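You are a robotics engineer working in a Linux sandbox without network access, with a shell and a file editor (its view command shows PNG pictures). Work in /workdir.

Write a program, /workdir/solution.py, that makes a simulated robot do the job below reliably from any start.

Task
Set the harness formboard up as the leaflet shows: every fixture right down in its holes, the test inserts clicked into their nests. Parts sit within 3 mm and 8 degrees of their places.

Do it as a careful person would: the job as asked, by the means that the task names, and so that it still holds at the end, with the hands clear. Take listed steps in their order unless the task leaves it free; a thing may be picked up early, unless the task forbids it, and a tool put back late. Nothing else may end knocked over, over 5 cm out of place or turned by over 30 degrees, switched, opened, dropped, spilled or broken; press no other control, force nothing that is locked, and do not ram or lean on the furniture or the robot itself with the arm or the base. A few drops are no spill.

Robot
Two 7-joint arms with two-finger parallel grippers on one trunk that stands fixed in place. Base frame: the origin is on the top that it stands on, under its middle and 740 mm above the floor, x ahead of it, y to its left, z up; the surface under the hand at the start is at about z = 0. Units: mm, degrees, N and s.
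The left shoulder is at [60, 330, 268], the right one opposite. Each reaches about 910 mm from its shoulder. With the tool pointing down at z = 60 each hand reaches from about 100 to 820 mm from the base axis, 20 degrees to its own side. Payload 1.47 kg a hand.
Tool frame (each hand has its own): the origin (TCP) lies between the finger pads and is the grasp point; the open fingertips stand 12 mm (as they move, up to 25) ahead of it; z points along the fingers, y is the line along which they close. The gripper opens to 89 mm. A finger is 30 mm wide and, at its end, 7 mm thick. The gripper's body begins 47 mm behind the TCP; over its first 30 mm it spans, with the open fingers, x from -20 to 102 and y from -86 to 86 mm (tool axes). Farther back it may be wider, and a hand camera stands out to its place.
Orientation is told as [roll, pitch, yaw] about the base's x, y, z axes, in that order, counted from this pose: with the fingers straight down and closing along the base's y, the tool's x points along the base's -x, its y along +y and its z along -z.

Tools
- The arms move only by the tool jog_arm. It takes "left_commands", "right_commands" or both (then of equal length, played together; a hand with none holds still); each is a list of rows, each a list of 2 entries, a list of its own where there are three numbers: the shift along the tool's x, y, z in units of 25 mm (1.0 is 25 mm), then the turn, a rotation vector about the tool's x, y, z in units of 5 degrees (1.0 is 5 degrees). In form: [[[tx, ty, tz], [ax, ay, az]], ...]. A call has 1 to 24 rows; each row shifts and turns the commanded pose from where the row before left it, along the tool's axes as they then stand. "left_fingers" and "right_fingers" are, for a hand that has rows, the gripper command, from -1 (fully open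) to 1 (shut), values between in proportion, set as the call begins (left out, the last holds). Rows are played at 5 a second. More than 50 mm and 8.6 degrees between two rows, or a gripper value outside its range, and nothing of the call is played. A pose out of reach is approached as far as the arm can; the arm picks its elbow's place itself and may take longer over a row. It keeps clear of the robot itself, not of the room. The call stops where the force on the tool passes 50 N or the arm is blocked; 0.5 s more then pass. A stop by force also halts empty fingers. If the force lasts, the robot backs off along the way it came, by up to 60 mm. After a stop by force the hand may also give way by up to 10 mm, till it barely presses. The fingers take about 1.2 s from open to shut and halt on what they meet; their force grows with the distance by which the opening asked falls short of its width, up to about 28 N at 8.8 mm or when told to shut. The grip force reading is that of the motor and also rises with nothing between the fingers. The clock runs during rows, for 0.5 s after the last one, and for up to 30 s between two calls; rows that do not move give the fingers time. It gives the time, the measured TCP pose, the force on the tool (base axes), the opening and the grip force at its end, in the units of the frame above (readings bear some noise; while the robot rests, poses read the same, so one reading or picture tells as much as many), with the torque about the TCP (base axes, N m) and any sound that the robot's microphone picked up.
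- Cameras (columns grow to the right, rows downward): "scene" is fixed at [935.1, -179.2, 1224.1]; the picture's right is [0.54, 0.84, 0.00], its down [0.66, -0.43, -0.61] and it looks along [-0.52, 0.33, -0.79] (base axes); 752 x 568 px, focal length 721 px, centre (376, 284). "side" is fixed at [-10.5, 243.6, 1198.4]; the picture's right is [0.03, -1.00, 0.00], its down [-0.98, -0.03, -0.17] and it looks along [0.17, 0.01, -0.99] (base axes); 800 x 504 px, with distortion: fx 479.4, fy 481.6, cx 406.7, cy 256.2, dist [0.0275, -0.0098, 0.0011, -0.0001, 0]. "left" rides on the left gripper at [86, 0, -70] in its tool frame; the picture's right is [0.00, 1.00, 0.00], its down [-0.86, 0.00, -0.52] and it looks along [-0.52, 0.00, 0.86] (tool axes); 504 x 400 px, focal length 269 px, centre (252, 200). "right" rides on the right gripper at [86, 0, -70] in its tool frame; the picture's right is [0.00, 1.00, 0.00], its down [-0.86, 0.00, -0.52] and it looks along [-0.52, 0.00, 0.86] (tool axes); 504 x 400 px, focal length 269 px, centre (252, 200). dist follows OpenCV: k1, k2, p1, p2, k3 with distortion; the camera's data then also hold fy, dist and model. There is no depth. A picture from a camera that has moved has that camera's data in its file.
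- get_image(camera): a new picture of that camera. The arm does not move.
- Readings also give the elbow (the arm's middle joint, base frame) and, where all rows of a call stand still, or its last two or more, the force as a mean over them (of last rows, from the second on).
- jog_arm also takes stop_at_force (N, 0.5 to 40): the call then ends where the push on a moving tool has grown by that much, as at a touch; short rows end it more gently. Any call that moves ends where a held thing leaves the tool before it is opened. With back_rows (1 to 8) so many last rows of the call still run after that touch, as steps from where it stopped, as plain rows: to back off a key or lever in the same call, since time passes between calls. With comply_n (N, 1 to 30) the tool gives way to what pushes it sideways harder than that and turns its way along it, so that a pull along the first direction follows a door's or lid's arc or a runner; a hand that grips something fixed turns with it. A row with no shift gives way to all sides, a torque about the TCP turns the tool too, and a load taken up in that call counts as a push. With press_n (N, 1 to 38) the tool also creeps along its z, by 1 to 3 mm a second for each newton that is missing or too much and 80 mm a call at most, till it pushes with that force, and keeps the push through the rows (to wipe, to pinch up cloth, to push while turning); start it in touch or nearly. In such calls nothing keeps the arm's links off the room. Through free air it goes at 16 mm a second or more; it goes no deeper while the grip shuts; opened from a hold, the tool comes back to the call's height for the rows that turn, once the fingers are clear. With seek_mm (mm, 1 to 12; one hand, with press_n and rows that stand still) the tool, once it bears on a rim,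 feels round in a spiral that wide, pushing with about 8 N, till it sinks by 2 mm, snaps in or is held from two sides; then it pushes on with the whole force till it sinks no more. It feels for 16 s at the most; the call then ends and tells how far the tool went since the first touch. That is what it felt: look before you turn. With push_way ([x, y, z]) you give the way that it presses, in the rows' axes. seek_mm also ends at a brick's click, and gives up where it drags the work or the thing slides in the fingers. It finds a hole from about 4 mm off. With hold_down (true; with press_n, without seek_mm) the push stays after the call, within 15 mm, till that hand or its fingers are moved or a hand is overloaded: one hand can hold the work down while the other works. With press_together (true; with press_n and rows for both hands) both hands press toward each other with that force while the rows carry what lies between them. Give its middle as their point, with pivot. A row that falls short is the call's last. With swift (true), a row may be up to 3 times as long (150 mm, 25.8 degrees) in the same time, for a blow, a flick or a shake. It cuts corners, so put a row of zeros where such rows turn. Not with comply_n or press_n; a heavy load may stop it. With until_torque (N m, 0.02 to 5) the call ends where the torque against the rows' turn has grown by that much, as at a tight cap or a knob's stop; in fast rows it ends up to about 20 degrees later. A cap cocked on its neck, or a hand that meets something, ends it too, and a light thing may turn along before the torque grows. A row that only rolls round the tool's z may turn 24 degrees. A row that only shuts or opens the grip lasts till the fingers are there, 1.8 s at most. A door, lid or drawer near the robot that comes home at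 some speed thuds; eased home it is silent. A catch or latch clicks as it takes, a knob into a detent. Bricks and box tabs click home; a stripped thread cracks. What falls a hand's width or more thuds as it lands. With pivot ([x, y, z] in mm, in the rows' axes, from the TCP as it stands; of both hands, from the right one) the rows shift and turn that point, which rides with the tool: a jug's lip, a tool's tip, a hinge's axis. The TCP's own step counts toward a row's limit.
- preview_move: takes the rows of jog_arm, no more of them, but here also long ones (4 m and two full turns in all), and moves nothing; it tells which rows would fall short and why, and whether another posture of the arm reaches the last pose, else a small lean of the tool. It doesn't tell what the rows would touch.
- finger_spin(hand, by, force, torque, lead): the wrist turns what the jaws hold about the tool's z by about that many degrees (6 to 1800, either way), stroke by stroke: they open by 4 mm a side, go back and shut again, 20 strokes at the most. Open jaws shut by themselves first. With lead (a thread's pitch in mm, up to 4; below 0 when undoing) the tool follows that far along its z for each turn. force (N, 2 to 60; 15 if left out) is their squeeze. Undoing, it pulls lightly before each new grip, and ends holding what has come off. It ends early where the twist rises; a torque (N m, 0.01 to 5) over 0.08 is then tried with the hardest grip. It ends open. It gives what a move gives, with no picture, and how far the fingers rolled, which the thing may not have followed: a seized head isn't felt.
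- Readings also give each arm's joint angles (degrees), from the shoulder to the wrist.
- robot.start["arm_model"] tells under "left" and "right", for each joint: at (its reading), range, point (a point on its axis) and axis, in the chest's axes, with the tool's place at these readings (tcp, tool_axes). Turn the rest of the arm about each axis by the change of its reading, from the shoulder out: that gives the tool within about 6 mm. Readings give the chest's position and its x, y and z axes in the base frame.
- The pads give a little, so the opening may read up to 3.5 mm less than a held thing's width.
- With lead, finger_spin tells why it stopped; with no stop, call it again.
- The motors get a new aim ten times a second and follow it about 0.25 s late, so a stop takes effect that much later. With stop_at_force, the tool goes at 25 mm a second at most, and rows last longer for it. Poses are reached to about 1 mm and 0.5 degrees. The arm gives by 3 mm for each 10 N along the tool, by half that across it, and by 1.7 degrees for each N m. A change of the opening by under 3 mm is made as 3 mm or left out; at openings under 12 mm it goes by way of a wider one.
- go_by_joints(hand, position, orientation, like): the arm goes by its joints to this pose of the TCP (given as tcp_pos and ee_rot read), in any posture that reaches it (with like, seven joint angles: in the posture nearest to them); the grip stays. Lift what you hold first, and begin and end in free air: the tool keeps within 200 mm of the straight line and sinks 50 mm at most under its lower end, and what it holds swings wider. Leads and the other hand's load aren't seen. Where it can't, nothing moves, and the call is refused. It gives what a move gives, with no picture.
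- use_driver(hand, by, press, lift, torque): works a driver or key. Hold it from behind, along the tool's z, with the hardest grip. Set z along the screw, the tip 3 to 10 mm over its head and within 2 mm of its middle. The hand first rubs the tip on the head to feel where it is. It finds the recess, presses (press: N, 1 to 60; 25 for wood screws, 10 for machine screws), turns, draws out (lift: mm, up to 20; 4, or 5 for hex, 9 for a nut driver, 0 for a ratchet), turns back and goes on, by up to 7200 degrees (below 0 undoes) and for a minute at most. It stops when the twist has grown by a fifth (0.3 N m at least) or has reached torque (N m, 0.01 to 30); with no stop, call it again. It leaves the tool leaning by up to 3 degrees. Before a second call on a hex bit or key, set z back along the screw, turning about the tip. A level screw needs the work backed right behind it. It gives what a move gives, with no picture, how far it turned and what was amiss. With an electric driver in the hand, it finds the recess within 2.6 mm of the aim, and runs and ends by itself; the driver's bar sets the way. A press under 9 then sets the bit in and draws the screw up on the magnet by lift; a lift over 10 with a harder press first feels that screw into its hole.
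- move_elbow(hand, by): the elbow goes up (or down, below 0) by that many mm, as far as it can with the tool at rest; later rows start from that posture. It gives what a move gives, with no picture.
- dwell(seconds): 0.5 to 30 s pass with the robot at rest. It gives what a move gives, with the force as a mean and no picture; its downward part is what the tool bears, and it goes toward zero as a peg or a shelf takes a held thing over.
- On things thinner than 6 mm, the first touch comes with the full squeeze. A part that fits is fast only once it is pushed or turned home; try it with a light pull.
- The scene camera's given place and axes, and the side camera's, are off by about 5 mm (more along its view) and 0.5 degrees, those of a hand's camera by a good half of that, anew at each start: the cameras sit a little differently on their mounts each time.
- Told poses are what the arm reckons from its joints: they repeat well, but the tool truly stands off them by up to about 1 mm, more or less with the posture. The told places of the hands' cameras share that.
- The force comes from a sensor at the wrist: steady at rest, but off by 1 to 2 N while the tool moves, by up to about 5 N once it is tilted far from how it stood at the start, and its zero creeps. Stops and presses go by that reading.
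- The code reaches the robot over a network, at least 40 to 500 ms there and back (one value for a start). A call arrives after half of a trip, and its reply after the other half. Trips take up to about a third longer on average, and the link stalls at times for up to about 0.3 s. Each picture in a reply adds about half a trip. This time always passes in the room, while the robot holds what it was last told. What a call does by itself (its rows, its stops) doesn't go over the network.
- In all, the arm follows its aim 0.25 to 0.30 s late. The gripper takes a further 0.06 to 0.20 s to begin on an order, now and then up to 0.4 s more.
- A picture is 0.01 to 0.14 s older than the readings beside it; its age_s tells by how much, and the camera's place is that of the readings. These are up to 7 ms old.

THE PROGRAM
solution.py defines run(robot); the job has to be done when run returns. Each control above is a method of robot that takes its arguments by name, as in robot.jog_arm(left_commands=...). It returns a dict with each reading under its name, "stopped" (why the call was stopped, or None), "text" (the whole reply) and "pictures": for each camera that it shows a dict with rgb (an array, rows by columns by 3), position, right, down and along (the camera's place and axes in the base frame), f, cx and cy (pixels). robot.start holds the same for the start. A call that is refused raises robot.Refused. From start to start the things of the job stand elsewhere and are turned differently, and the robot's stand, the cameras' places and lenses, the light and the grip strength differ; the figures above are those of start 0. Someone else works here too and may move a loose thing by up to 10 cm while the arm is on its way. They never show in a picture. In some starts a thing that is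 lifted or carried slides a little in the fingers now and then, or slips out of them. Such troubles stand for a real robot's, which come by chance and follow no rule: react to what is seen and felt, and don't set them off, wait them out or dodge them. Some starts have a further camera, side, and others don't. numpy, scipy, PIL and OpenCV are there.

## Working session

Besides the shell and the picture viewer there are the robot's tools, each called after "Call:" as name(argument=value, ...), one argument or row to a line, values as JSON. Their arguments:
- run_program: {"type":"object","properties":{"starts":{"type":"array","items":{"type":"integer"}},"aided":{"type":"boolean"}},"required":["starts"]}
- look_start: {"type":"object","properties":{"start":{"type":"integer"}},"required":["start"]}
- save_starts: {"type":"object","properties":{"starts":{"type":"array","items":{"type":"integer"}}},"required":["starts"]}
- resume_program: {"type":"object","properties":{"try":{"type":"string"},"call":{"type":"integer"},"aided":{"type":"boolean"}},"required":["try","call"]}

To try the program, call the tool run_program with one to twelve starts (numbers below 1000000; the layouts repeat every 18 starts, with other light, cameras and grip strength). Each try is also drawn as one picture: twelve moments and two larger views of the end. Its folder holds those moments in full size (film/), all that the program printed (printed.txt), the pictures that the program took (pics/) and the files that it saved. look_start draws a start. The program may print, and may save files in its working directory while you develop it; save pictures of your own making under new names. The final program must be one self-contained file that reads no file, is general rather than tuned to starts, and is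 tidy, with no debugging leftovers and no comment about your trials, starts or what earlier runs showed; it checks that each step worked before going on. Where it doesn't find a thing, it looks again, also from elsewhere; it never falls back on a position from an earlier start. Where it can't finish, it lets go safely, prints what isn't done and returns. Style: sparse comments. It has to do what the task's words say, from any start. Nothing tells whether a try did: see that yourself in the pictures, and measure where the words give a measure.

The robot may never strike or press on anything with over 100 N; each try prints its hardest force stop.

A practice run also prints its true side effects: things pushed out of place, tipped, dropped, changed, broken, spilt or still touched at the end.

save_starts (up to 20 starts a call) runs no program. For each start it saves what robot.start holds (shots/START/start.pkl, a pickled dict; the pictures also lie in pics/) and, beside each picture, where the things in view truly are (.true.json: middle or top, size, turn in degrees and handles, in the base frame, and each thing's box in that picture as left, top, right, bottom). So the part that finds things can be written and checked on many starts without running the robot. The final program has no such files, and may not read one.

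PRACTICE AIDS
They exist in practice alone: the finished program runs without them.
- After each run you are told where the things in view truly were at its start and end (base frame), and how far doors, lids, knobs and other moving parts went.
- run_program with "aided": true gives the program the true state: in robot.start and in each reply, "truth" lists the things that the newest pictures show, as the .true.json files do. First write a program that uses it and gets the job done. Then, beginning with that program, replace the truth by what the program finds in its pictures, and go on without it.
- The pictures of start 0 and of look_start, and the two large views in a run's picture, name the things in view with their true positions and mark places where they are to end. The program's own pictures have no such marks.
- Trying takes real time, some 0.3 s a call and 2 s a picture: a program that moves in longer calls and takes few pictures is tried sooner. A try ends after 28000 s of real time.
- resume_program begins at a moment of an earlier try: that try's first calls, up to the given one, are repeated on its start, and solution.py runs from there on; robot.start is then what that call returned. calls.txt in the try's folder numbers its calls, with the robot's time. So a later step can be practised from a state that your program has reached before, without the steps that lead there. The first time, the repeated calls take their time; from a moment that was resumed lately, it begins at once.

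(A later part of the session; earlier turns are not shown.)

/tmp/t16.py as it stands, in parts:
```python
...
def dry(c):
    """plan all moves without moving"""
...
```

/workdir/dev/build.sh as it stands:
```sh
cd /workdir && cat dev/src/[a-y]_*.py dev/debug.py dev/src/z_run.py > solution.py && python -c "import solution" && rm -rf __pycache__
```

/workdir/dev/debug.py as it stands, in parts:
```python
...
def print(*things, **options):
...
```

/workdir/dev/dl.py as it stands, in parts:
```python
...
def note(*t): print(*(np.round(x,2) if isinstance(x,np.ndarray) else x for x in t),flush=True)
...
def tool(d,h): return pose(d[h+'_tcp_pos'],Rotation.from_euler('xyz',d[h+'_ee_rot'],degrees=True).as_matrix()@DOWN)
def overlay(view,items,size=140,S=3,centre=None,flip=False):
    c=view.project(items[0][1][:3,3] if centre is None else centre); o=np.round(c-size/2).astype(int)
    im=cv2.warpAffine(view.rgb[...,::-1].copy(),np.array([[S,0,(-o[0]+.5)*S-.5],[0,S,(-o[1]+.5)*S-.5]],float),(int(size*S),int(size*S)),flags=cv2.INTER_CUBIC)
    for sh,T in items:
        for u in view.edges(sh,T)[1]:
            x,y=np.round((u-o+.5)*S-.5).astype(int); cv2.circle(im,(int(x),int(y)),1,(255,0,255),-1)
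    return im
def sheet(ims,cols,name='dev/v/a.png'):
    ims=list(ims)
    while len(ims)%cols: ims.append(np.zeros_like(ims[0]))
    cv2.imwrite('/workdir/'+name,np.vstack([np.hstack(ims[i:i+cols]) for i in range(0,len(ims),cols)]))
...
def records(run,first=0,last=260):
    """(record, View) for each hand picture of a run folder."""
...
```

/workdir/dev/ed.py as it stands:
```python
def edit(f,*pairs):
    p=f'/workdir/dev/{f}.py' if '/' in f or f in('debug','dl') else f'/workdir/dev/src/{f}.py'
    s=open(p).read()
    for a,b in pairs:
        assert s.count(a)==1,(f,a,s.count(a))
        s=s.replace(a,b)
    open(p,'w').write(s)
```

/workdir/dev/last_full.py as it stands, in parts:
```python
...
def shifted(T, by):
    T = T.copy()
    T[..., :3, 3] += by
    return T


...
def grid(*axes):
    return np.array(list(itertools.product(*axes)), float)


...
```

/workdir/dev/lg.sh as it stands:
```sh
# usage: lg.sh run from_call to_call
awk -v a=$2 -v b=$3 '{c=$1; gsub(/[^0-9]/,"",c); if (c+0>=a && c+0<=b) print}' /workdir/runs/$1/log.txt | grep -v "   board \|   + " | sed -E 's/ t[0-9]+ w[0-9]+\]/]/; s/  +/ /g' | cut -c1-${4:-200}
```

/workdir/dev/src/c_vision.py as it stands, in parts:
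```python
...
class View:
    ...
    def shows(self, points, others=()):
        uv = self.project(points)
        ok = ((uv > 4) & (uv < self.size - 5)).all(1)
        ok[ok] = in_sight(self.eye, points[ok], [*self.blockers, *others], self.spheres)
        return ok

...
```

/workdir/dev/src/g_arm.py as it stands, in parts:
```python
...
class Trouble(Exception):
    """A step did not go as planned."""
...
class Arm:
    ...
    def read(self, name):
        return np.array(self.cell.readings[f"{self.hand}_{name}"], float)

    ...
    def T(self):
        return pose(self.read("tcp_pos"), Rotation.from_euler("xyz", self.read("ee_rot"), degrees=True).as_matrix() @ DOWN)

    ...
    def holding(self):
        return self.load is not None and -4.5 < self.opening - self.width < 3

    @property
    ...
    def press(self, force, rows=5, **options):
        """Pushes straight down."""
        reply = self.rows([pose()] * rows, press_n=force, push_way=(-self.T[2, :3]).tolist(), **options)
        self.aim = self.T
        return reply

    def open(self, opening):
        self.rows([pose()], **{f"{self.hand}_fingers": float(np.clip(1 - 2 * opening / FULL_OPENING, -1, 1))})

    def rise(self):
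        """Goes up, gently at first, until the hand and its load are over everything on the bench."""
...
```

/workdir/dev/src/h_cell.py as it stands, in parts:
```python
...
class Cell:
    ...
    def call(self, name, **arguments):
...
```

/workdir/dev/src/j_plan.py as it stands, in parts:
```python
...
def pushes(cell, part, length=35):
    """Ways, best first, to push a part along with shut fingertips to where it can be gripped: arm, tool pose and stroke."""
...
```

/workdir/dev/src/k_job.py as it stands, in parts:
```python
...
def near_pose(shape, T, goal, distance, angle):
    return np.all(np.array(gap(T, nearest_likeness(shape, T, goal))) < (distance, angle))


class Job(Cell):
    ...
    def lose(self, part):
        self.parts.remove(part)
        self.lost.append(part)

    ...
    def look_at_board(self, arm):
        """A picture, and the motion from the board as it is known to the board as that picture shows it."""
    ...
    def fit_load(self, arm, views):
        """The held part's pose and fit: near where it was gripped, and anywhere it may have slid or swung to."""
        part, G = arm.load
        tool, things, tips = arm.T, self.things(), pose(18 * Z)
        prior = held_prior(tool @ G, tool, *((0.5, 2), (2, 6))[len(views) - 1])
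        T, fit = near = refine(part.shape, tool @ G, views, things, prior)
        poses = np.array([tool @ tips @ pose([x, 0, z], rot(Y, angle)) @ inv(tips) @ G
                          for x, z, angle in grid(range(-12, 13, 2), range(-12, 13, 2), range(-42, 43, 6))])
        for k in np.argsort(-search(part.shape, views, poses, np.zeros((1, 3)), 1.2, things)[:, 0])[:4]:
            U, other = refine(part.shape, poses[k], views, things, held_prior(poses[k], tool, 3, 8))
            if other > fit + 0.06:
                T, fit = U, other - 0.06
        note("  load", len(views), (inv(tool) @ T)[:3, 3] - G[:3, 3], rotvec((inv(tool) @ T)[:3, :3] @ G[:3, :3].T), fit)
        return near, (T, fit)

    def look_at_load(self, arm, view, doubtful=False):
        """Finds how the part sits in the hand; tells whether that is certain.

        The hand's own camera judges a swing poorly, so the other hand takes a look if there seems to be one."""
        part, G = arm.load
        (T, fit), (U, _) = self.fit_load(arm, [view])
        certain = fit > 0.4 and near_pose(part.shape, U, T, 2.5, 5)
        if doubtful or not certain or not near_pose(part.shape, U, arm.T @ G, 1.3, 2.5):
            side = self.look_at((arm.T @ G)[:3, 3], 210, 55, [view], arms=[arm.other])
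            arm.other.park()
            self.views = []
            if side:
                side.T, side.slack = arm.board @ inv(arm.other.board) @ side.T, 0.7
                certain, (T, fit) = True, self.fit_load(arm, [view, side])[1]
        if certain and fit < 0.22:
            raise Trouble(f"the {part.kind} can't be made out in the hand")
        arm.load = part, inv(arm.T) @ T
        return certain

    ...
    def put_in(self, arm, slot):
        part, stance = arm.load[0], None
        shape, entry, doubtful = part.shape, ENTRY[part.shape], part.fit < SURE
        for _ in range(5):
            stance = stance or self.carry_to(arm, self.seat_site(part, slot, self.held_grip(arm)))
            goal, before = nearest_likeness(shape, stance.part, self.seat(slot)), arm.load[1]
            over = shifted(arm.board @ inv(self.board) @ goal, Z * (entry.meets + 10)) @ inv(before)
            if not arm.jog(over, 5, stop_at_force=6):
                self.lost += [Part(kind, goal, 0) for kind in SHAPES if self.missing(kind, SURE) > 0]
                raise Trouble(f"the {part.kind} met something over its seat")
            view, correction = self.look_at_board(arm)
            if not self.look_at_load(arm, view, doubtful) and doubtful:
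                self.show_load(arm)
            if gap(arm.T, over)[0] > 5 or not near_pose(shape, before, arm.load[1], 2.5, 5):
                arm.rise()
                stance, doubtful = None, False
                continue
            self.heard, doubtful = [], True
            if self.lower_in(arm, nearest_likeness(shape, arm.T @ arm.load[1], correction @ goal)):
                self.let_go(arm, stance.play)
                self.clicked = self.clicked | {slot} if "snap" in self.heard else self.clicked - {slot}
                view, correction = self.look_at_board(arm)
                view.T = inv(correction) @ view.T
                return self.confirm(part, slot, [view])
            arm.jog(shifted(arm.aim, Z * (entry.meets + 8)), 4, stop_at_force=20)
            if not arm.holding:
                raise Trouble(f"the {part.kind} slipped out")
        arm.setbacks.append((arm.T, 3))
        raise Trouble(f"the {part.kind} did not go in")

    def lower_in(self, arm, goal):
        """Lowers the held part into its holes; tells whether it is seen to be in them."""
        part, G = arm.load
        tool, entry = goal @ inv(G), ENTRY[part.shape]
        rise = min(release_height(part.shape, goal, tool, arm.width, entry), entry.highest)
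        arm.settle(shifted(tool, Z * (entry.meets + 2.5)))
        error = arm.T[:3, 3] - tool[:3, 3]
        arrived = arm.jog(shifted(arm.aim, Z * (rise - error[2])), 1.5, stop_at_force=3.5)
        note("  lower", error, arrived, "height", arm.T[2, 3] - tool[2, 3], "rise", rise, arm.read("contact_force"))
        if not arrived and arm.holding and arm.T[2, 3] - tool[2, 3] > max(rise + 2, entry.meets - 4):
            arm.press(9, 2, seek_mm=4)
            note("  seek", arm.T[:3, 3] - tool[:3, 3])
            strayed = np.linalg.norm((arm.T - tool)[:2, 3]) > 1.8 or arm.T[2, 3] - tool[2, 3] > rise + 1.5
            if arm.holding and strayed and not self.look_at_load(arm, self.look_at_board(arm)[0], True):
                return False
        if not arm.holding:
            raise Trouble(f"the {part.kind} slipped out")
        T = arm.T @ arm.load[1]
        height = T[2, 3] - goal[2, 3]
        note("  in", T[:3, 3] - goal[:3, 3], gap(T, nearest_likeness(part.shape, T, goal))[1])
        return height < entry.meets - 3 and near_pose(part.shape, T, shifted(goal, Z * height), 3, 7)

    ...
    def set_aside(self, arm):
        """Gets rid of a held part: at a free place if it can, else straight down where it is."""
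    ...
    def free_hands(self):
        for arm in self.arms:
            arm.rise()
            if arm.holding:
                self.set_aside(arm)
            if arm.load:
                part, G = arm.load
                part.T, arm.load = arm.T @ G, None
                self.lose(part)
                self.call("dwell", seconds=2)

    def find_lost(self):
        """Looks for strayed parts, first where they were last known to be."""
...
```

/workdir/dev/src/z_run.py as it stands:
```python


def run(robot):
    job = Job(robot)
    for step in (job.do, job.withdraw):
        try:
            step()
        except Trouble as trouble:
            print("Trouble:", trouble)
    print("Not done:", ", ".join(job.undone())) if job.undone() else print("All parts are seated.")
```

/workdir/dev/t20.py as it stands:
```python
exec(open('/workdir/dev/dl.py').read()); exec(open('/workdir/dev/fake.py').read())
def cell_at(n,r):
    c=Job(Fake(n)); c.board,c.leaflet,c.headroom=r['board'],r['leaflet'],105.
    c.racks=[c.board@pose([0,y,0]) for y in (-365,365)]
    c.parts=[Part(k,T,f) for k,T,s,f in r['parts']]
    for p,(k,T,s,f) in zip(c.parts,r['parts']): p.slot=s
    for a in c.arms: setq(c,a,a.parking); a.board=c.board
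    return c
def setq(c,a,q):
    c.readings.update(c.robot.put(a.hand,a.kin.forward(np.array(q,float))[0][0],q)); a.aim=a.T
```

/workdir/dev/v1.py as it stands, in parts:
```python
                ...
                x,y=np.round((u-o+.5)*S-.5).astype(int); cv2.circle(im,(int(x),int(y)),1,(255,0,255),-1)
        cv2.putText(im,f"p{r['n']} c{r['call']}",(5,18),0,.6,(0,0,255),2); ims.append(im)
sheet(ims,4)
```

View /workdir/dev/v/a.png

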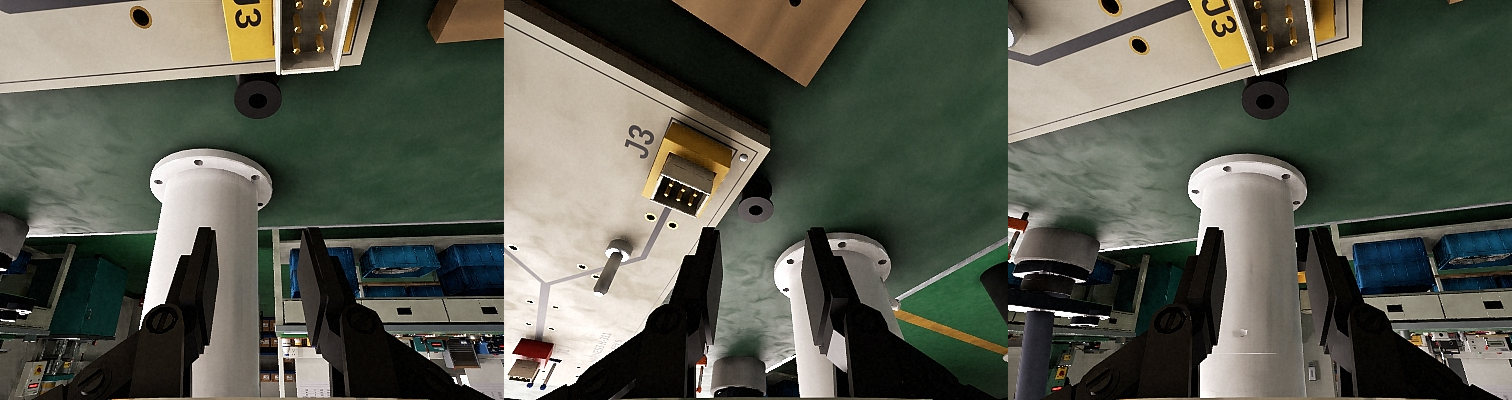

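```bash
cd /workdir && grep -n "PALM" dev/src/*.py | cut -c1-170; sh dev/lg.sh 021_start36 355 480 150 | head -60; echo; sh dev/lg.sh 021_start33 680 960 150 | head -50; cat dev/t16.py
```

```text
dev/src/d_kin.py:13:PALM = np.array([(0, -28, -72, 25), (0, 0, -72, 25), (0, 28, -72, 25), (0, -22, -102, 34), (0, 22, -102, 34),
dev/src/g_arm.py:98:        spheres = [PALM, finger_spheres(self.opening if opening is None else opening)]
dev/src/g_arm.py:113:               sphere_gap(coarse, np.concatenate([links2, carry(T2, np.vstack([PALM, (0, 0, 0, 45)]))], 1))]
dev/src/g_arm.py:264:        return np.vstack([links[0], carry(T, PALM)[0], carry(T, finger_spheres(self.opening))[0]])
dev/src/i_grips.py:46:        u, v, hand = points @ x, points @ z, np.vstack([finger_spheres(width), PALM[:7]])
dev/src/j_plan.py:18:        spheres = np.vstack([finger_spheres(width), finger_spheres(width + 2 * play), PALM[:7] + [0, 0, 0, 3]])
dev/src/j_plan.py:44:        room, own = arm.margins(q, PALM, things)
dev/src/j_plan.py:149:    up, hand = upward(tool), np.vstack([PALM + [0, 0, 0, 2], finger_spheres(opening)])
[c356 p61] grasp True [ 0.04 -0.3 0.92] 28.1
[c359 p61] * go_by_joints stopped: stopped (left hand): the held thing left the tool; the commanded pose is now the measured one heard: thud
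[c359 p61] TROUBLE the left arm was stopped on its way: stopped (left hand): the held thing left the tool; the commanded pose is now the measured one
[c373 p65] inspect insert [ 218.6 -245.54 14.51] -> [ 217.19 -246.57 11.87] 0.88 2
[c373 p65] mouth [0.45, None, None, 0.07]
[c373 p65] plan insert [ 345.51 -227.63 11.3 ] [ 1. -0. -0.] slot 4 cost 4.0
[c377 p66] pick insert left 28 6.0 tilt 45 seen [-0.71 -0.45 0.29] 0.5 0.81 0.96 
[c382 p66] grasp True [0.28 0.21 0.21] 28.1
[c389 p67] load 1 [-0.01 -0.2 6.1 ] [-0.27 12.46 0.01] 0.79
[c397 p68] load 2 [-0.04 -0.24 2.03] [ 0.1 -0.51 0.26] 0.65
[c402 p68] lower [-0.34 -0.49 13.99] False height 11.89 rise 2.03 [ 0.2 -0.5 0.5]
[c403 p68] seek [-2.04 -1.99 0.29]
[c405 p69] load 1 [-2.08 -0.1 3.26] [ 0.16 0.17 -0.19] 0.8
[c413 p70] load 2 [ 0.9 -0.3 1.11] [0.17 2.67 0.34] 0.65
[c413 p70] in [-1.17 -1.74 -0.87] 2.38
[c419 p71] sits insert 1 [-0.94 -0.1 -0.94] 1.81 0.51
[c423 p72] sits insert 2 [-1.01 -0.36 -0.83] 1.79 0.5
[c427 p73] sits insert 3 [-1.08 -0.75 -0.71] 1.56 0.55
[c427 p73] sits insert 3 [-1.08 -0.75 -0.71] 1.56 0.55
[c427 p73] TROUBLE the insert is not right down in its seat
[c427 p73] inspect insert [350.17 42.25 50.32] -> [349.83 41.12 51.8 ] 0.55 2
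[c433 p75] mouth [0.01, None, None, None]
[c433 p75] plan insert [ 217.23 -246.54 11.24] [1. 0. 0.] slot 3 cost 5.7
[c437 p76] pick insert left 28 6.0 tilt 30 seen [-0.53 -0.39 0.15] 0.3 0.83 0.65 
[c442 p76] grasp True [0.36 0.62 3.12] 28.1
[c450 p77] load 1 [ 0.07 -0.05 0.2 ] [ 0.62 -0.53 0.13] 0.71
[c455 p77] lower [ 0.43 0.57 13.54] True height 5.04 rise 5 [ 0.2 -0.9 0.2]
[c455 p77] in [0.03 0.5 4.94] 0.3
[c461 p78] sits insert 1 [ 0.06 -0.01 0.66] 0.69 0.83
[c465 p79] sits insert 2 [-0.16 -0.18 0.43] 1.09 0.8
[c474 p80] press 20 2.54 [1.43 0.53 2.44] [-5.4 -3.9 19.4]
[c475 p80] * jog_arm stopped: None heard: snap
[c475 p80] press 30 2.54 [1.03 0.43 1.44] [-11.6 -6.9 28.7]
[c478 p80] plan insert [349.99 41.01 51.68] [ 0.01 -0. -1. ] slot 4 cost inf
[c478 p80] station [295. 625.57 30.3 ] [0. 1. 0.] 3.0

[c685 p99] grasp True [ 0.56 -0.52 -0.83] 16.4
[c692 p100] load 1 [-0.41 0.93 0.49] [ 2.24 0.27 -0.23] 0.77
[c694 p100] lower [ 0.1 -0.41 14.73] False height 9.23 rise 0.5 [ 0.7 -2.2 0.2]
[c694 p100] TROUBLE the blue fork slipped out
[c710 p104] inspect blue fork [370.1 276.64 62.31] -> [357.96 267.19 48.44] 0.17 2
[c713 p105] inspect blue fork [367.9 331.3 45.8] -> [360.59 342.08 61.72] 0.15 2
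[c713 p105] inspect blue fork [363.14 317.37 46.7 ] -> [375.19 335.5 61.07] 0.11 3
[c729 p110] inspect blue fork [174.62 576.28 28.11] -> [179.48 558.41 31.38] 0.58 2
[c768 p120] inspect blue fork [ -29.46 -203.58 20.99] -> [ -38.69 -195.88 27.04] 0.24 3
[c773 p121] inspect blue fork [ 105.93 -174.94 28.28] -> [ 99.5 -175.31 58.32] -0.38 3
[c773 p121] inspect blue fork [ 23.1 -205.52 30.27] -> [ -3.3 -233.89 28.84] 0.05 3
[c782 p124] inspect blue fork [ 339.57 -175.11 18.5 ] -> [ 342.44 -167.41 29.3 ] 0.26 3
[c809 p130] REFUSED go_by_joints it found no way there; nothing moved {'hand': 'left', 'position': [566.0, 875.0, 128.0], 'orientation': [6.0, 12.0, -
[c810 p130] REFUSED go_by_joints it found no way there; nothing moved {'hand': 'left', 'position': [580.0, 864.0, 133.0], 'orientation': [-9.0, 3.0, 1
[c814 p130] REFUSED go_by_joints it found no way there; nothing moved {'hand': 'left', 'position': [526.0, 904.0, 124.0], 'orientation': [0.0, -25.0, 
[c818 p131] inspect blue fork [604. 904.95 28.93] -> [608.97 912.64 55.43] -0.19 2
[c818 p131] inspect blue fork [599.04 946.74 31.95] -> [605.27 915.98 58.03] -0.19 2
[c824 p133] inspect blue fork [ 73.42 875.47 32.13] -> [ 64.63 873.72 59.86] -0.19 2
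[c849 p138] inspect blue fork [ 53.09 864.16 34.13] -> [ 68.59 872.08 62.85] -0.17 2
[c855 p138] REFUSED go_by_joints it found no way there; nothing moved {'hand': 'left', 'position': [613.0, 861.0, 128.0], 'orientation': [-0.0, -25.0,
[c859 p139] inspect blue fork [612.15 939.67 32.26] -> [620.24 915.18 57.18] -0.25 2
[c868 p142] inspect blue fork [397.05 632.06 29.96] -> [390.53 643.01 43.17] 0.24 3
[c868 p142] plan blue fork [463.88 823.12 31.19] [-0. 0. 1.] slot 12 cost 1.0
[c872 p143] pick blue fork left 16 6.0 tilt 0 seen [-0.34 0.07 -0.03] 0.5 0.81 0.95 
[c876 p143] grasp True [-0.46 -0.1 -0.11] 15.9
[c883 p144] load 1 [-0.16 0.53 0.62] [ 0.59 0.01 -0.09] 0.77
[c886 p144] lower [-0.19 -0.16 14.41] True height 0.51 rise 0.5 [ 0.6 -0.9 0.3]
[c886 p144] in [ 0.29 -0.78 0.51] 0.2
[c892 p145] sits blue fork 1 [ 0.46 -1.04 -0.41] 0.15 0.88
[c892 p145] plan blue fork [179.86 558.17 31.37] [0. 0. 1.] slot 15 cost 1.4
[c896 p146] pick blue fork left 16 6.0 tilt 15 seen [-0.26 0.15 0.09] 0.1 0.8 0.82 
[c900 p146] grasp True [-0.05 0.85 -0.36] 15.9
[c907 p147] load 1 [-0.03 0.4 0.29] [-0.16 0.05 -0.11] 0.77
[c910 p147] lower [ 0.14 -0.37 13.86] True height 0.96 rise 0.5 [ 0.4 -0.2 0.1]
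[c910 p147] in [ 0.18 -0.31 0.96] 0.22
[c916 p148] sits blue fork 1 [-0.11 -0.18 -0.55] 0.18 0.82
[c960 p159] inspect blue fork [426.9 707.35 22.89] -> [427.21 706.71 22.55] 0.7 2
[c960 p159] plan blue fork [427.02 706.65 23.71] [ 1. -0. 0.] slot 13 cost inf
[c960 p159] station [ 520. -179.46 31.8 ] [0. 0. 1.] 3.51
import sys; argv=sys.argv[1:]; sys.argv=sys.argv[:1]
exec(open('/tmp/t11.py').read().replace('Cell(Fake','Job(Fake'))
def dry(c):
    """plan all moves without moving"""
    def pick(part,st):
        print('     pick',st.arm.hand,st.width,st.play,'tilt',round(angle_between(st.tool[:3,2],-Z)),'own',st.arm.margins(st.arm.kin.postures(st.tool[None])[0],np.vstack([PALM,finger_spheres(st.width+2*st.play)]),[])[1].round()) if c.verbose else None
        st.arm.load=(part,inv(st.tool)@st.part); st.arm.width=st.width
    def put_in(arm,slot):
        part=arm.load[0]; arm.load=None; part.T,part.slot=c.seat(slot),slot
    def put_down(arm,poses):
        part=arm.load[0]; cost,st=choose(Site(c,part.shape,poses,c.things(part),c.held_grip(arm),entry=ON_TOP).only(arm)); part.T=st[0].part; arm.load=None
    c.pick,c.put_in,c.put_down=pick,put_in,put_down
    def nt(*t):
        c.verbose=t[0]!='plan' or t[-1]>3.9
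        if c.verbose: print('  ',*(np.round(x,1) if isinstance(x,(np.ndarray,float)) else x for x in t))
    globals()['note']=nt
    for kind in SHAPES:
        for _ in range(8):
            if not c.open_slots(kind) or not c.loose(kind): break
            try: c.advance(kind)
            except Trouble as t: print('   TROUBLE',t)
if __name__=='__main__':
  for n in map(int,argv):
    c=setup(n); t0=time.time(); print('start',n); dry(c); print('  time',round(time.time()-t0))
```

```bash
cd /workdir && grep -n "mouth\|inspect insert" runs/021_start36/log.txt | head -8 | cut -c1-150; python - <<'E'
exec(open('/workdir/dev/dl.py').read())
R=records('021_start33',100,112)
print([(r['n'],r['hand'],r['opening']) for r in R if 99<r['n']<113])
sheet([r['rgb'][...,::-1] for r in R if r['n'] in (100,101,102,103,104,105)],3)
E
```

```text
13:[c156 p37 t370 w522] inspect insert [ 144.01 -230.     11.52] -> [ 143.39 -229.94   11.86] 0.89 2
14:[c156 p37 t370 w522] mouth [0.04, 0.39, 0.06, None]
15:[c159 p38 t377 w532] inspect insert [ 213.86 -250.13   11.83] -> [ 212.96 -249.71   12.34] 0.9 2
16:[c159 p38 t377 w532] mouth [None, 0.29, None, None]
17:[c162 p39 t383 w541] inspect insert [ 345.6  -227.22   12.41] -> [ 345.53 -227.69   11.76] 0.87 3
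18:[c162 p39 t383 w541] mouth [None, 0.35, 0.07, 0.04]
78:[c373 p65 t840 w1096] inspect insert [ 218.6  -245.54   14.51] -> [ 217.19 -246.57   11.87] 0.88 2
79:[c373 p65 t840 w1096] mouth [0.45, None, None, 0.07]
[(100, 'left', 15.9), (101, 'left', 7.2), (102, 'left', 7.2), (103, 'left', 7.2), (104, 'left', 7.2), (105, 'left', 7.2), (106, 'left', 7.2), (107, 'left', 7.2), (108, 'left', 7.2), (109, 'left', 7.2), (110, 'left', 7.2), (111, 'left', 7.2), (112, 'left', 7.2)]
```

View /workdir/dev/v/a.png

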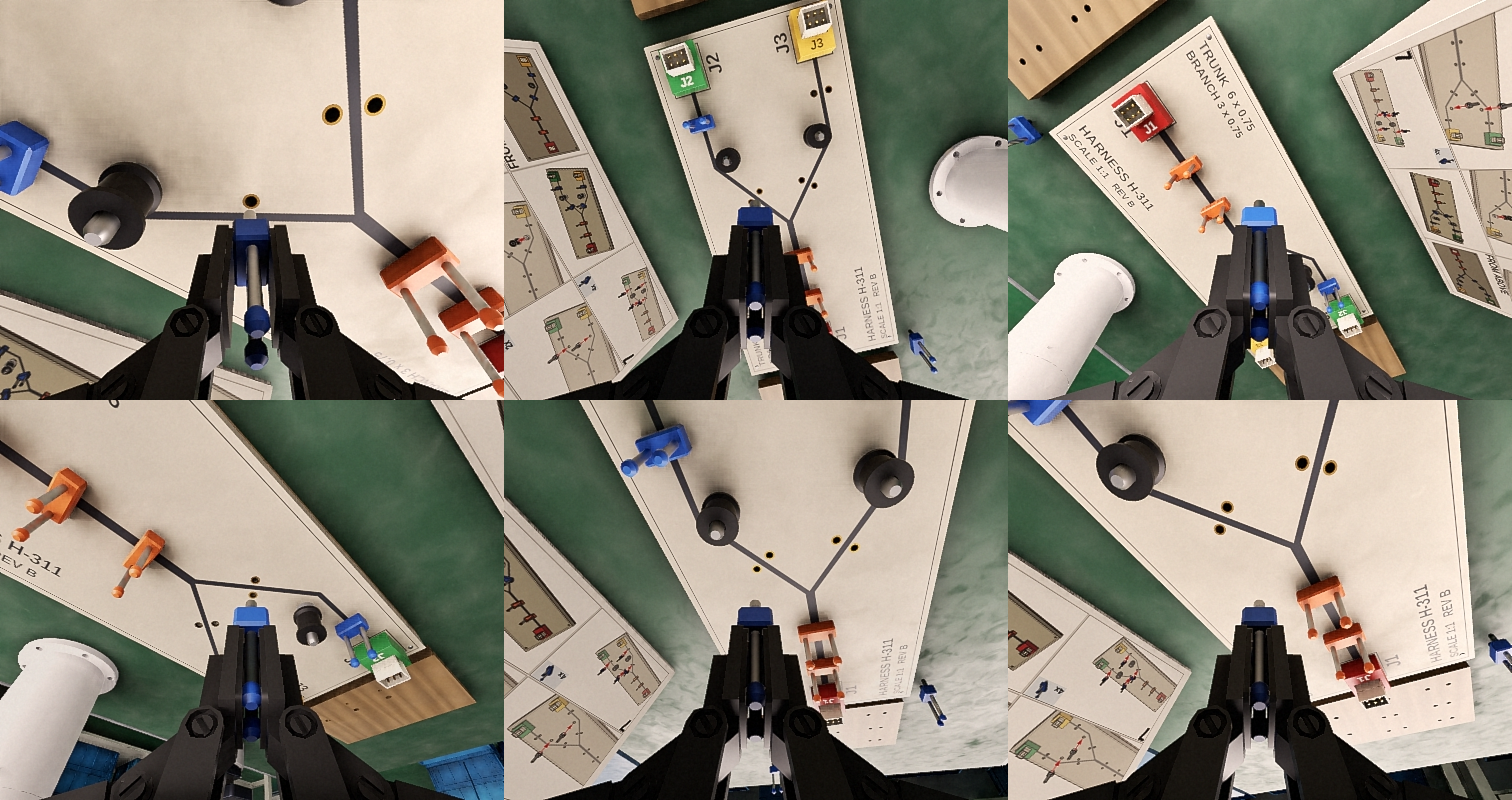

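```bash
cd /workdir && python - <<'E'
exec(open('/workdir/dev/dl.py').read())
R=records('021_start36',10,75)
c=np.array([345.5,-227.6,11.3]); ims=[]
for r in R:
    v=r['view']
    if v is None: continue
    if r['n']<=66 and np.linalg.norm(v.eye-c)<330 and v.shows(c[None]).all():
        im=overlay(v,[],size=66,S=4,centre=c); cv2.putText(im,f"p{r['n']}",(5,18),0,.6,(0,0,255),2); ims.append(im)
    if r['n'] in (67,68,71,72):
        cc=(r['tool']@r['load'][1])[:3,3] if r['load'] else np.array([350,42,52.])
        im=overlay(v,[],size=132,S=2,centre=cc); cv2.putText(im,f"p{r['n']}",(5,18),0,.6,(0,0,255),2); ims.append(im)
    if r['n'] in (40,65,66): print(r['n'],[T.round(2)[:3] for k,T,s,f in r['parts'] if np.linalg.norm(T[:3,3]-c)<10])
sheet(ims,6)
E
```

```text
40 [array([[   0.  ,    0.98,    0.21,  345.51],
       [   0.  ,   -0.21,    0.98, -227.63],
       [   1.  ,   -0.  ,   -0.  ,   11.3 ]])]
65 [array([[   0.  ,    0.98,    0.21,  345.51],
       [   0.  ,   -0.21,    0.98, -227.63],
       [   1.  ,   -0.  ,   -0.  ,   11.3 ]])]
66 [array([[   0.  ,    0.98,    0.21,  345.51],
       [   0.  ,   -0.21,    0.98, -227.63],
       [   1.  ,   -0.  ,   -0.  ,   11.3 ]])]
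```

View /workdir/dev/v/a.png

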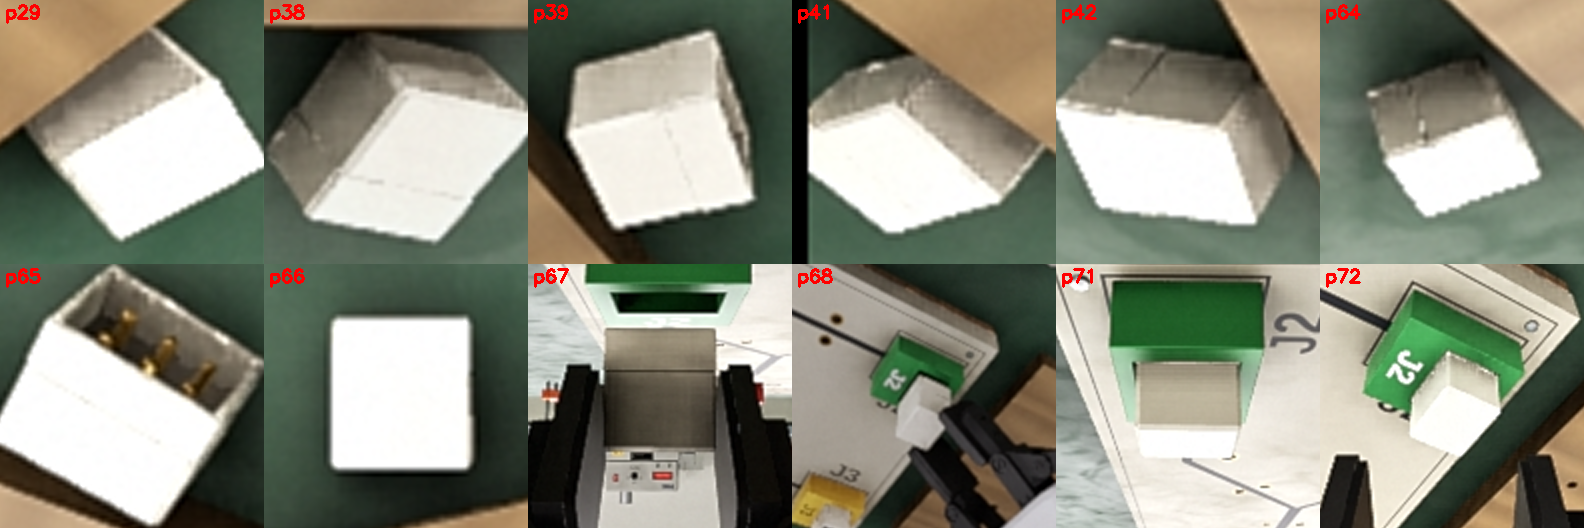

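```bash
cd /workdir && python - <<'E'
exec(open('/workdir/dev/ed.py').read())
edit('d_kin',('''PALM = np.array([(0, -28, -72, 25), (0, 0, -72, 25), (0, 28, -72, 25), (0, -22, -102, 34), (0, 22, -102, 34),
                 (0, -14, -135, 40), (0, 14, -135, 40), (-42, 0, -104, 25),
                 (92, 0, -87, 22), (68, 0, -103, 18), (50, 0, -115, 18)], float)
''','''# Spheres (x, y, z, radius) in the tool's frame: the gripper's body, that with its camera, and a finger.
BODY = np.vstack([grid((-15, 15), (-30, -10, 10, 30), [-59], [10]), grid([0], (-28, 0, 28), [-72], [25]),
                  grid([0], (-22, 22), [-102], [34]), grid([0], (-14, 14), [-135], [40])])
PALM = np.vstack([BODY, (-42, 0, -104, 25), (92, 0, -87, 22), (68, 0, -103, 18), (50, 0, -115, 18)])
'''))
edit('i_grips',('PALM[:7]','BODY'))
edit('j_plan',('PALM[:7]','BODY'))
edit('g_arm',('''        return self.load is not None and -4.5 < self.opening - self.width < 3
''','''        return self.load is not None and self.opening > 3

    @property
    def regripped(self):
        """Whether the load has moved so that the jaws hold it at another width."""
        return self.holding and abs(self.opening - self.width) > 4
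'''))
edit('k_job',('''        part, G = arm.load
        (T, fit), (U, _) = self.fit_load(arm, [view])
        certain = fit > 0.4 and near_pose(part.shape, U, T, 2.5, 5)
''','''        part, G = arm.load
        (T, fit), (U, _) = self.fit_load(arm, [view])
        certain = fit > 0.4 and near_pose(part.shape, U, T, 2.5, 5) and not arm.regripped
'''),
('''                certain, (T, fit) = True, self.fit_load(arm, [view, side])[1]
''','''                certain, (T, fit) = True, self.fit_load(arm, [view, side])[1]
                arm.width = arm.opening if arm.regripped else arm.width
'''),
('''            if not self.look_at_load(arm, view, doubtful) and doubtful:
''','''            if not self.look_at_load(arm, view, doubtful) and (doubtful or arm.regripped):
'''),
('''        if not arrived and arm.holding and arm.T[2, 3] - tool[2, 3] > max(rise + 2, entry.meets - 4):
            arm.press(9, 2, seek_mm=4)
            note("  seek", arm.T[:3, 3] - tool[:3, 3])
            strayed = np.linalg.norm((arm.T - tool)[:2, 3]) > 1.8 or arm.T[2, 3] - tool[2, 3] > rise + 1.5
            if arm.holding and strayed and not self.look_at_load(arm, self.look_at_board(arm)[0], True):
                return False
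        if not arm.holding:
            raise Trouble(f"the {part.kind} slipped out")
''','''        strayed, on_rim = False, not arrived and arm.T[2, 3] - tool[2, 3] > max(rise + 2, entry.meets - 4)
        if on_rim and arm.holding and not arm.regripped:
            arm.press(9, 2, seek_mm=4)
            note("  seek", arm.T[:3, 3] - tool[:3, 3])
            strayed = np.linalg.norm((arm.T - tool)[:2, 3]) > 1.8 or arm.T[2, 3] - tool[2, 3] > rise + 1.5
        if strayed or arm.regripped:
            if not self.look_at_load(arm, self.look_at_board(arm)[0], True):
                return False
        if not arm.holding:
            raise Trouble(f"the {part.kind} slipped out")
'''),
('''        part, G = arm.load
        (T, fit), (U, _) =''','''        part, G = arm.load
        if not arm.holding:
            raise Trouble(f"the {part.kind} slipped out")
        (T, fit), (U, _) ='''),
('''        for arm in self.arms:
            arm.rise()
            if arm.holding:
                self.set_aside(arm)
            if arm.load:
                part, G = arm.load
                part.T, arm.load = arm.T @ G, None
                self.lose(part)
                self.call("dwell", seconds=2)
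''','''        for arm in self.arms:
            if arm.load:
                self.call("dwell", seconds=2)
            arm.rise()
            if arm.holding:
                self.set_aside(arm)
            if arm.load:
                part, G = arm.load
                part.T, arm.load = arm.T @ G, None
                self.lose(part)
'''))
E
cat /tmp/t11.py | head -30; sed -n '/def lower_in/,/def let_go/p' dev/src/k_job.py
```

```text
exec(open('/workdir/dev/dl.py').read()); exec(open('/workdir/dev/fake.py').read())
fits=pickle.load(open('/tmp/fits.pkl','rb'))
def setup(n):
    d=data(n); c=Cell(Fake(n)); c.board,c.leaflet,c.headroom=pose(d['board'][:3,3]*[1,1,0]),d['leaflet'],105; c.racks=[c.board@pose([0,y,0]) for y in (-360,360)]
    for (t,vs),(k,T,f,e) in zip(d['close'],fits[n]):
        vs=[undump(v) for v in vs]; T=squared(SHAPES[k],T,vs,furn(d))
        if k=='insert':
            o=[openness(T,f,vs,furn(d)) for f in (Z,-Z)]; o=[OPEN_END if x is None else x for x in o]
            if o[1]>o[0]: T=T@pose(R=rot(X,180))
        c.parts.append(Part(k,T,f))
    return c
if False:
  for n in map(int,sys.argv[1:]):
    c=setup(n); t0=time.time(); print('start',n)
    for kind in SHAPES:
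        slots=[i for i,p in enumerate(PLAN) if p[0]==kind]; sh=SHAPES[kind]
        for part,i in zip([p for p in c.parts if p.kind==kind],slots):
            t=time.time(); goal=c.board@pose(PLAN[i][1],rot(Z,PLAN[i][2]))
            a=Site(c,sh,likenesses(sh,part.T),c.things(part)); b=Site(c,sh,likenesses(sh,goal),c.things(part),entry=ENTRY[sh],plays=[3.])
            est=estimate(a,b); cost,st=choose(a,b)
            if not st or cost>4: print('  ',kind,part.place.round(),'tilt %d'%angle_between(part.T[:3,2],Z),'est %.1f cost %.1f'%(est,cost),'pick %.1f place %.1f'%(estimate(a),estimate(b)),st and (st[0].arm.hand,st[0].width,st[0].play,[round(angle_between(s.tool[:3,2],-Z)) for s in st]),'%.1fs'%(time.time()-t))
            part.T=goal
    print('  time',round(time.time()-t0))
    def lower_in(self, arm, goal):
        """Lowers the held part into its holes; tells whether it is seen to be in them."""
        part, G = arm.load
        tool, entry = goal @ inv(G), ENTRY[part.shape]
        rise = min(release_height(part.shape, goal, tool, arm.width, entry), entry.highest)
        arm.settle(shifted(tool, Z * (entry.meets + 2.5)))
        error = arm.T[:3, 3] - tool[:3, 3]
        arrived = arm.jog(shifted(arm.aim, Z * (rise - error[2])), 1.5, stop_at_force=3.5)
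        note("  lower", error, arrived, "height", arm.T[2, 3] - tool[2, 3], "rise", rise, arm.read("contact_force"))
        strayed, on_rim = False, not arrived and arm.T[2, 3] - tool[2, 3] > max(rise + 2, entry.meets - 4)
        if on_rim and arm.holding and not arm.regripped:
            arm.press(9, 2, seek_mm=4)
            note("  seek", arm.T[:3, 3] - tool[:3, 3])
            strayed = np.linalg.norm((arm.T - tool)[:2, 3]) > 1.8 or arm.T[2, 3] - tool[2, 3] > rise + 1.5
        if strayed or arm.regripped:
            if not self.look_at_load(arm, self.look_at_board(arm)[0], True):
                return False
        if not arm.holding:
            raise Trouble(f"the {part.kind} slipped out")
        T = arm.T @ arm.load[1]
        height = T[2, 3] - goal[2, 3]
        note("  in", T[:3, 3] - goal[:3, 3], gap(T, nearest_likeness(part.shape, T, goal))[1])
        return height < entry.meets - 3 and near_pose(part.shape, T, shifted(goal, Z * height), 3, 7)

    def let_go(self, arm, play):
```

```bash
cd /workdir && cat > dev/t21.py <<'E'
# offline planning dry run from the state after a run's first survey: python dev/t21.py 021_start47 ...
exec(open('/workdir/dev/t20.py').read())
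src=open('/workdir/dev/t16.py').read(); exec(src[src.index('def dry'):src.index("if __name__")])
for run in sys.argv[1:]:
    n=int(run.split('start')[1]); R=records(run,999,90)
    r=next(r for r in R if len(r['parts'])==16)
    c=cell_at(n%18,r); t0=time.time(); print('start',n,'layout',n%18)
    def nudge(part): print('   NUDGE',part.kind); arm,t,s=pushes(c,part)[0]; part.T=shifted(part.T,0.9*s); return True
    c.nudge=nudge; dry(c); print('  left',[p.kind for p in c.parts if p.slot is None],'time',round(time.time()-t0),flush=True)
E
(python dev/t21.py 021_start36 021_start19 018_start20 018_start21 021_start22 018_start23 018_start24 021_start25 021_start44 > /tmp/d1.txt 2>&1 &) ; timeout 560 python dev/t21.py 018_start27 021_start46 021_start47 021_start30 021_start49 021_start50 021_start33 018_start34 018_start35 > /tmp/d2.txt 2>&1; cat /tmp/d1.txt /tmp/d2.txt | grep -v "     pick" | cut -c1-120
```

```text
start 36 layout 0
   plan insert [ 345.5 -227.6   11.3] [ 1. -0. -0.] slot 5 cost 4.0
  left [] time 156
start 19 layout 1
   plan insert [ 258.2 -295.5   27.3] [ 1. -0.  0.] slot 3 cost inf
   station [520.  580.4  11.3] [1. 0. 0.] 0.9
   plan insert [ 188.3 -293.9   11.4] [1. 0. 0.] slot 4 cost inf
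   station [520.  580.4  11.3] [1. 0. 0.] 1.8
   plan post [162.5 546.5   9.1] [ 1.  -0.1 -0.1] slot 6 cost 4.4
   plan blue fork [ 48.5 418.   31.6] [0. 0. 1.] slot 15 cost 5.1
   plan blue fork [379.  361.    8.1] [1. 0. 0.] slot 13 cost inf
   station [565.  550.4   8.3] [1. 0. 0.] 3.2
   plan blue fork [565.  550.4   8.3] [-1. -0.  0.] slot 13 cost 5.2
  left [] time 163
start 20 layout 2
   plan insert [ 258.1 -391.7   11.3] [1. 0. 0.] slot 3 cost inf
   station [ 310.  -229.7   27.3] [1. 0. 0.] 1.3
  left [] time 147
start 27 layout 9
  left [] time 165
start 46 layout 10
   plan insert [ 194.5 -730.1   11.1] [ 1. -0.  0.] slot 5 cost inf
   station [205.  140.2  27.3] [1. 0. 0.] 1.0
   plan orange fork [434.3 159.6   8.1] [1. 0. 0.] slot 11 cost 5.1
  left [] time 158
start 47 layout 11
   plan insert [ 390.1 -456.3   11.2] [ 1.  0. -0.] slot 5 cost inf
   station [ 385.  -294.8   27.3] [1. 0. 0.] 0.9
   plan orange fork [178.4 454.3   8.1] [ 1. -0. -0.] slot 11 cost inf
   NUDGE orange fork
   plan orange fork [172.3 488.8   8.1] [ 1. -0. -0.] slot 11 cost inf
   station [ 535.  -204.8    8.3] [1. 0. 0.] 3.3
   plan orange fork [ 535.  -204.8    8.3] [1. 0. 0.] slot 11 cost 4.4
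  left [] time 182
```

```bash
cd /workdir && pkill -f t21.py; sh dev/build.sh && python -c "import solution"
```

```text
(no output)
```

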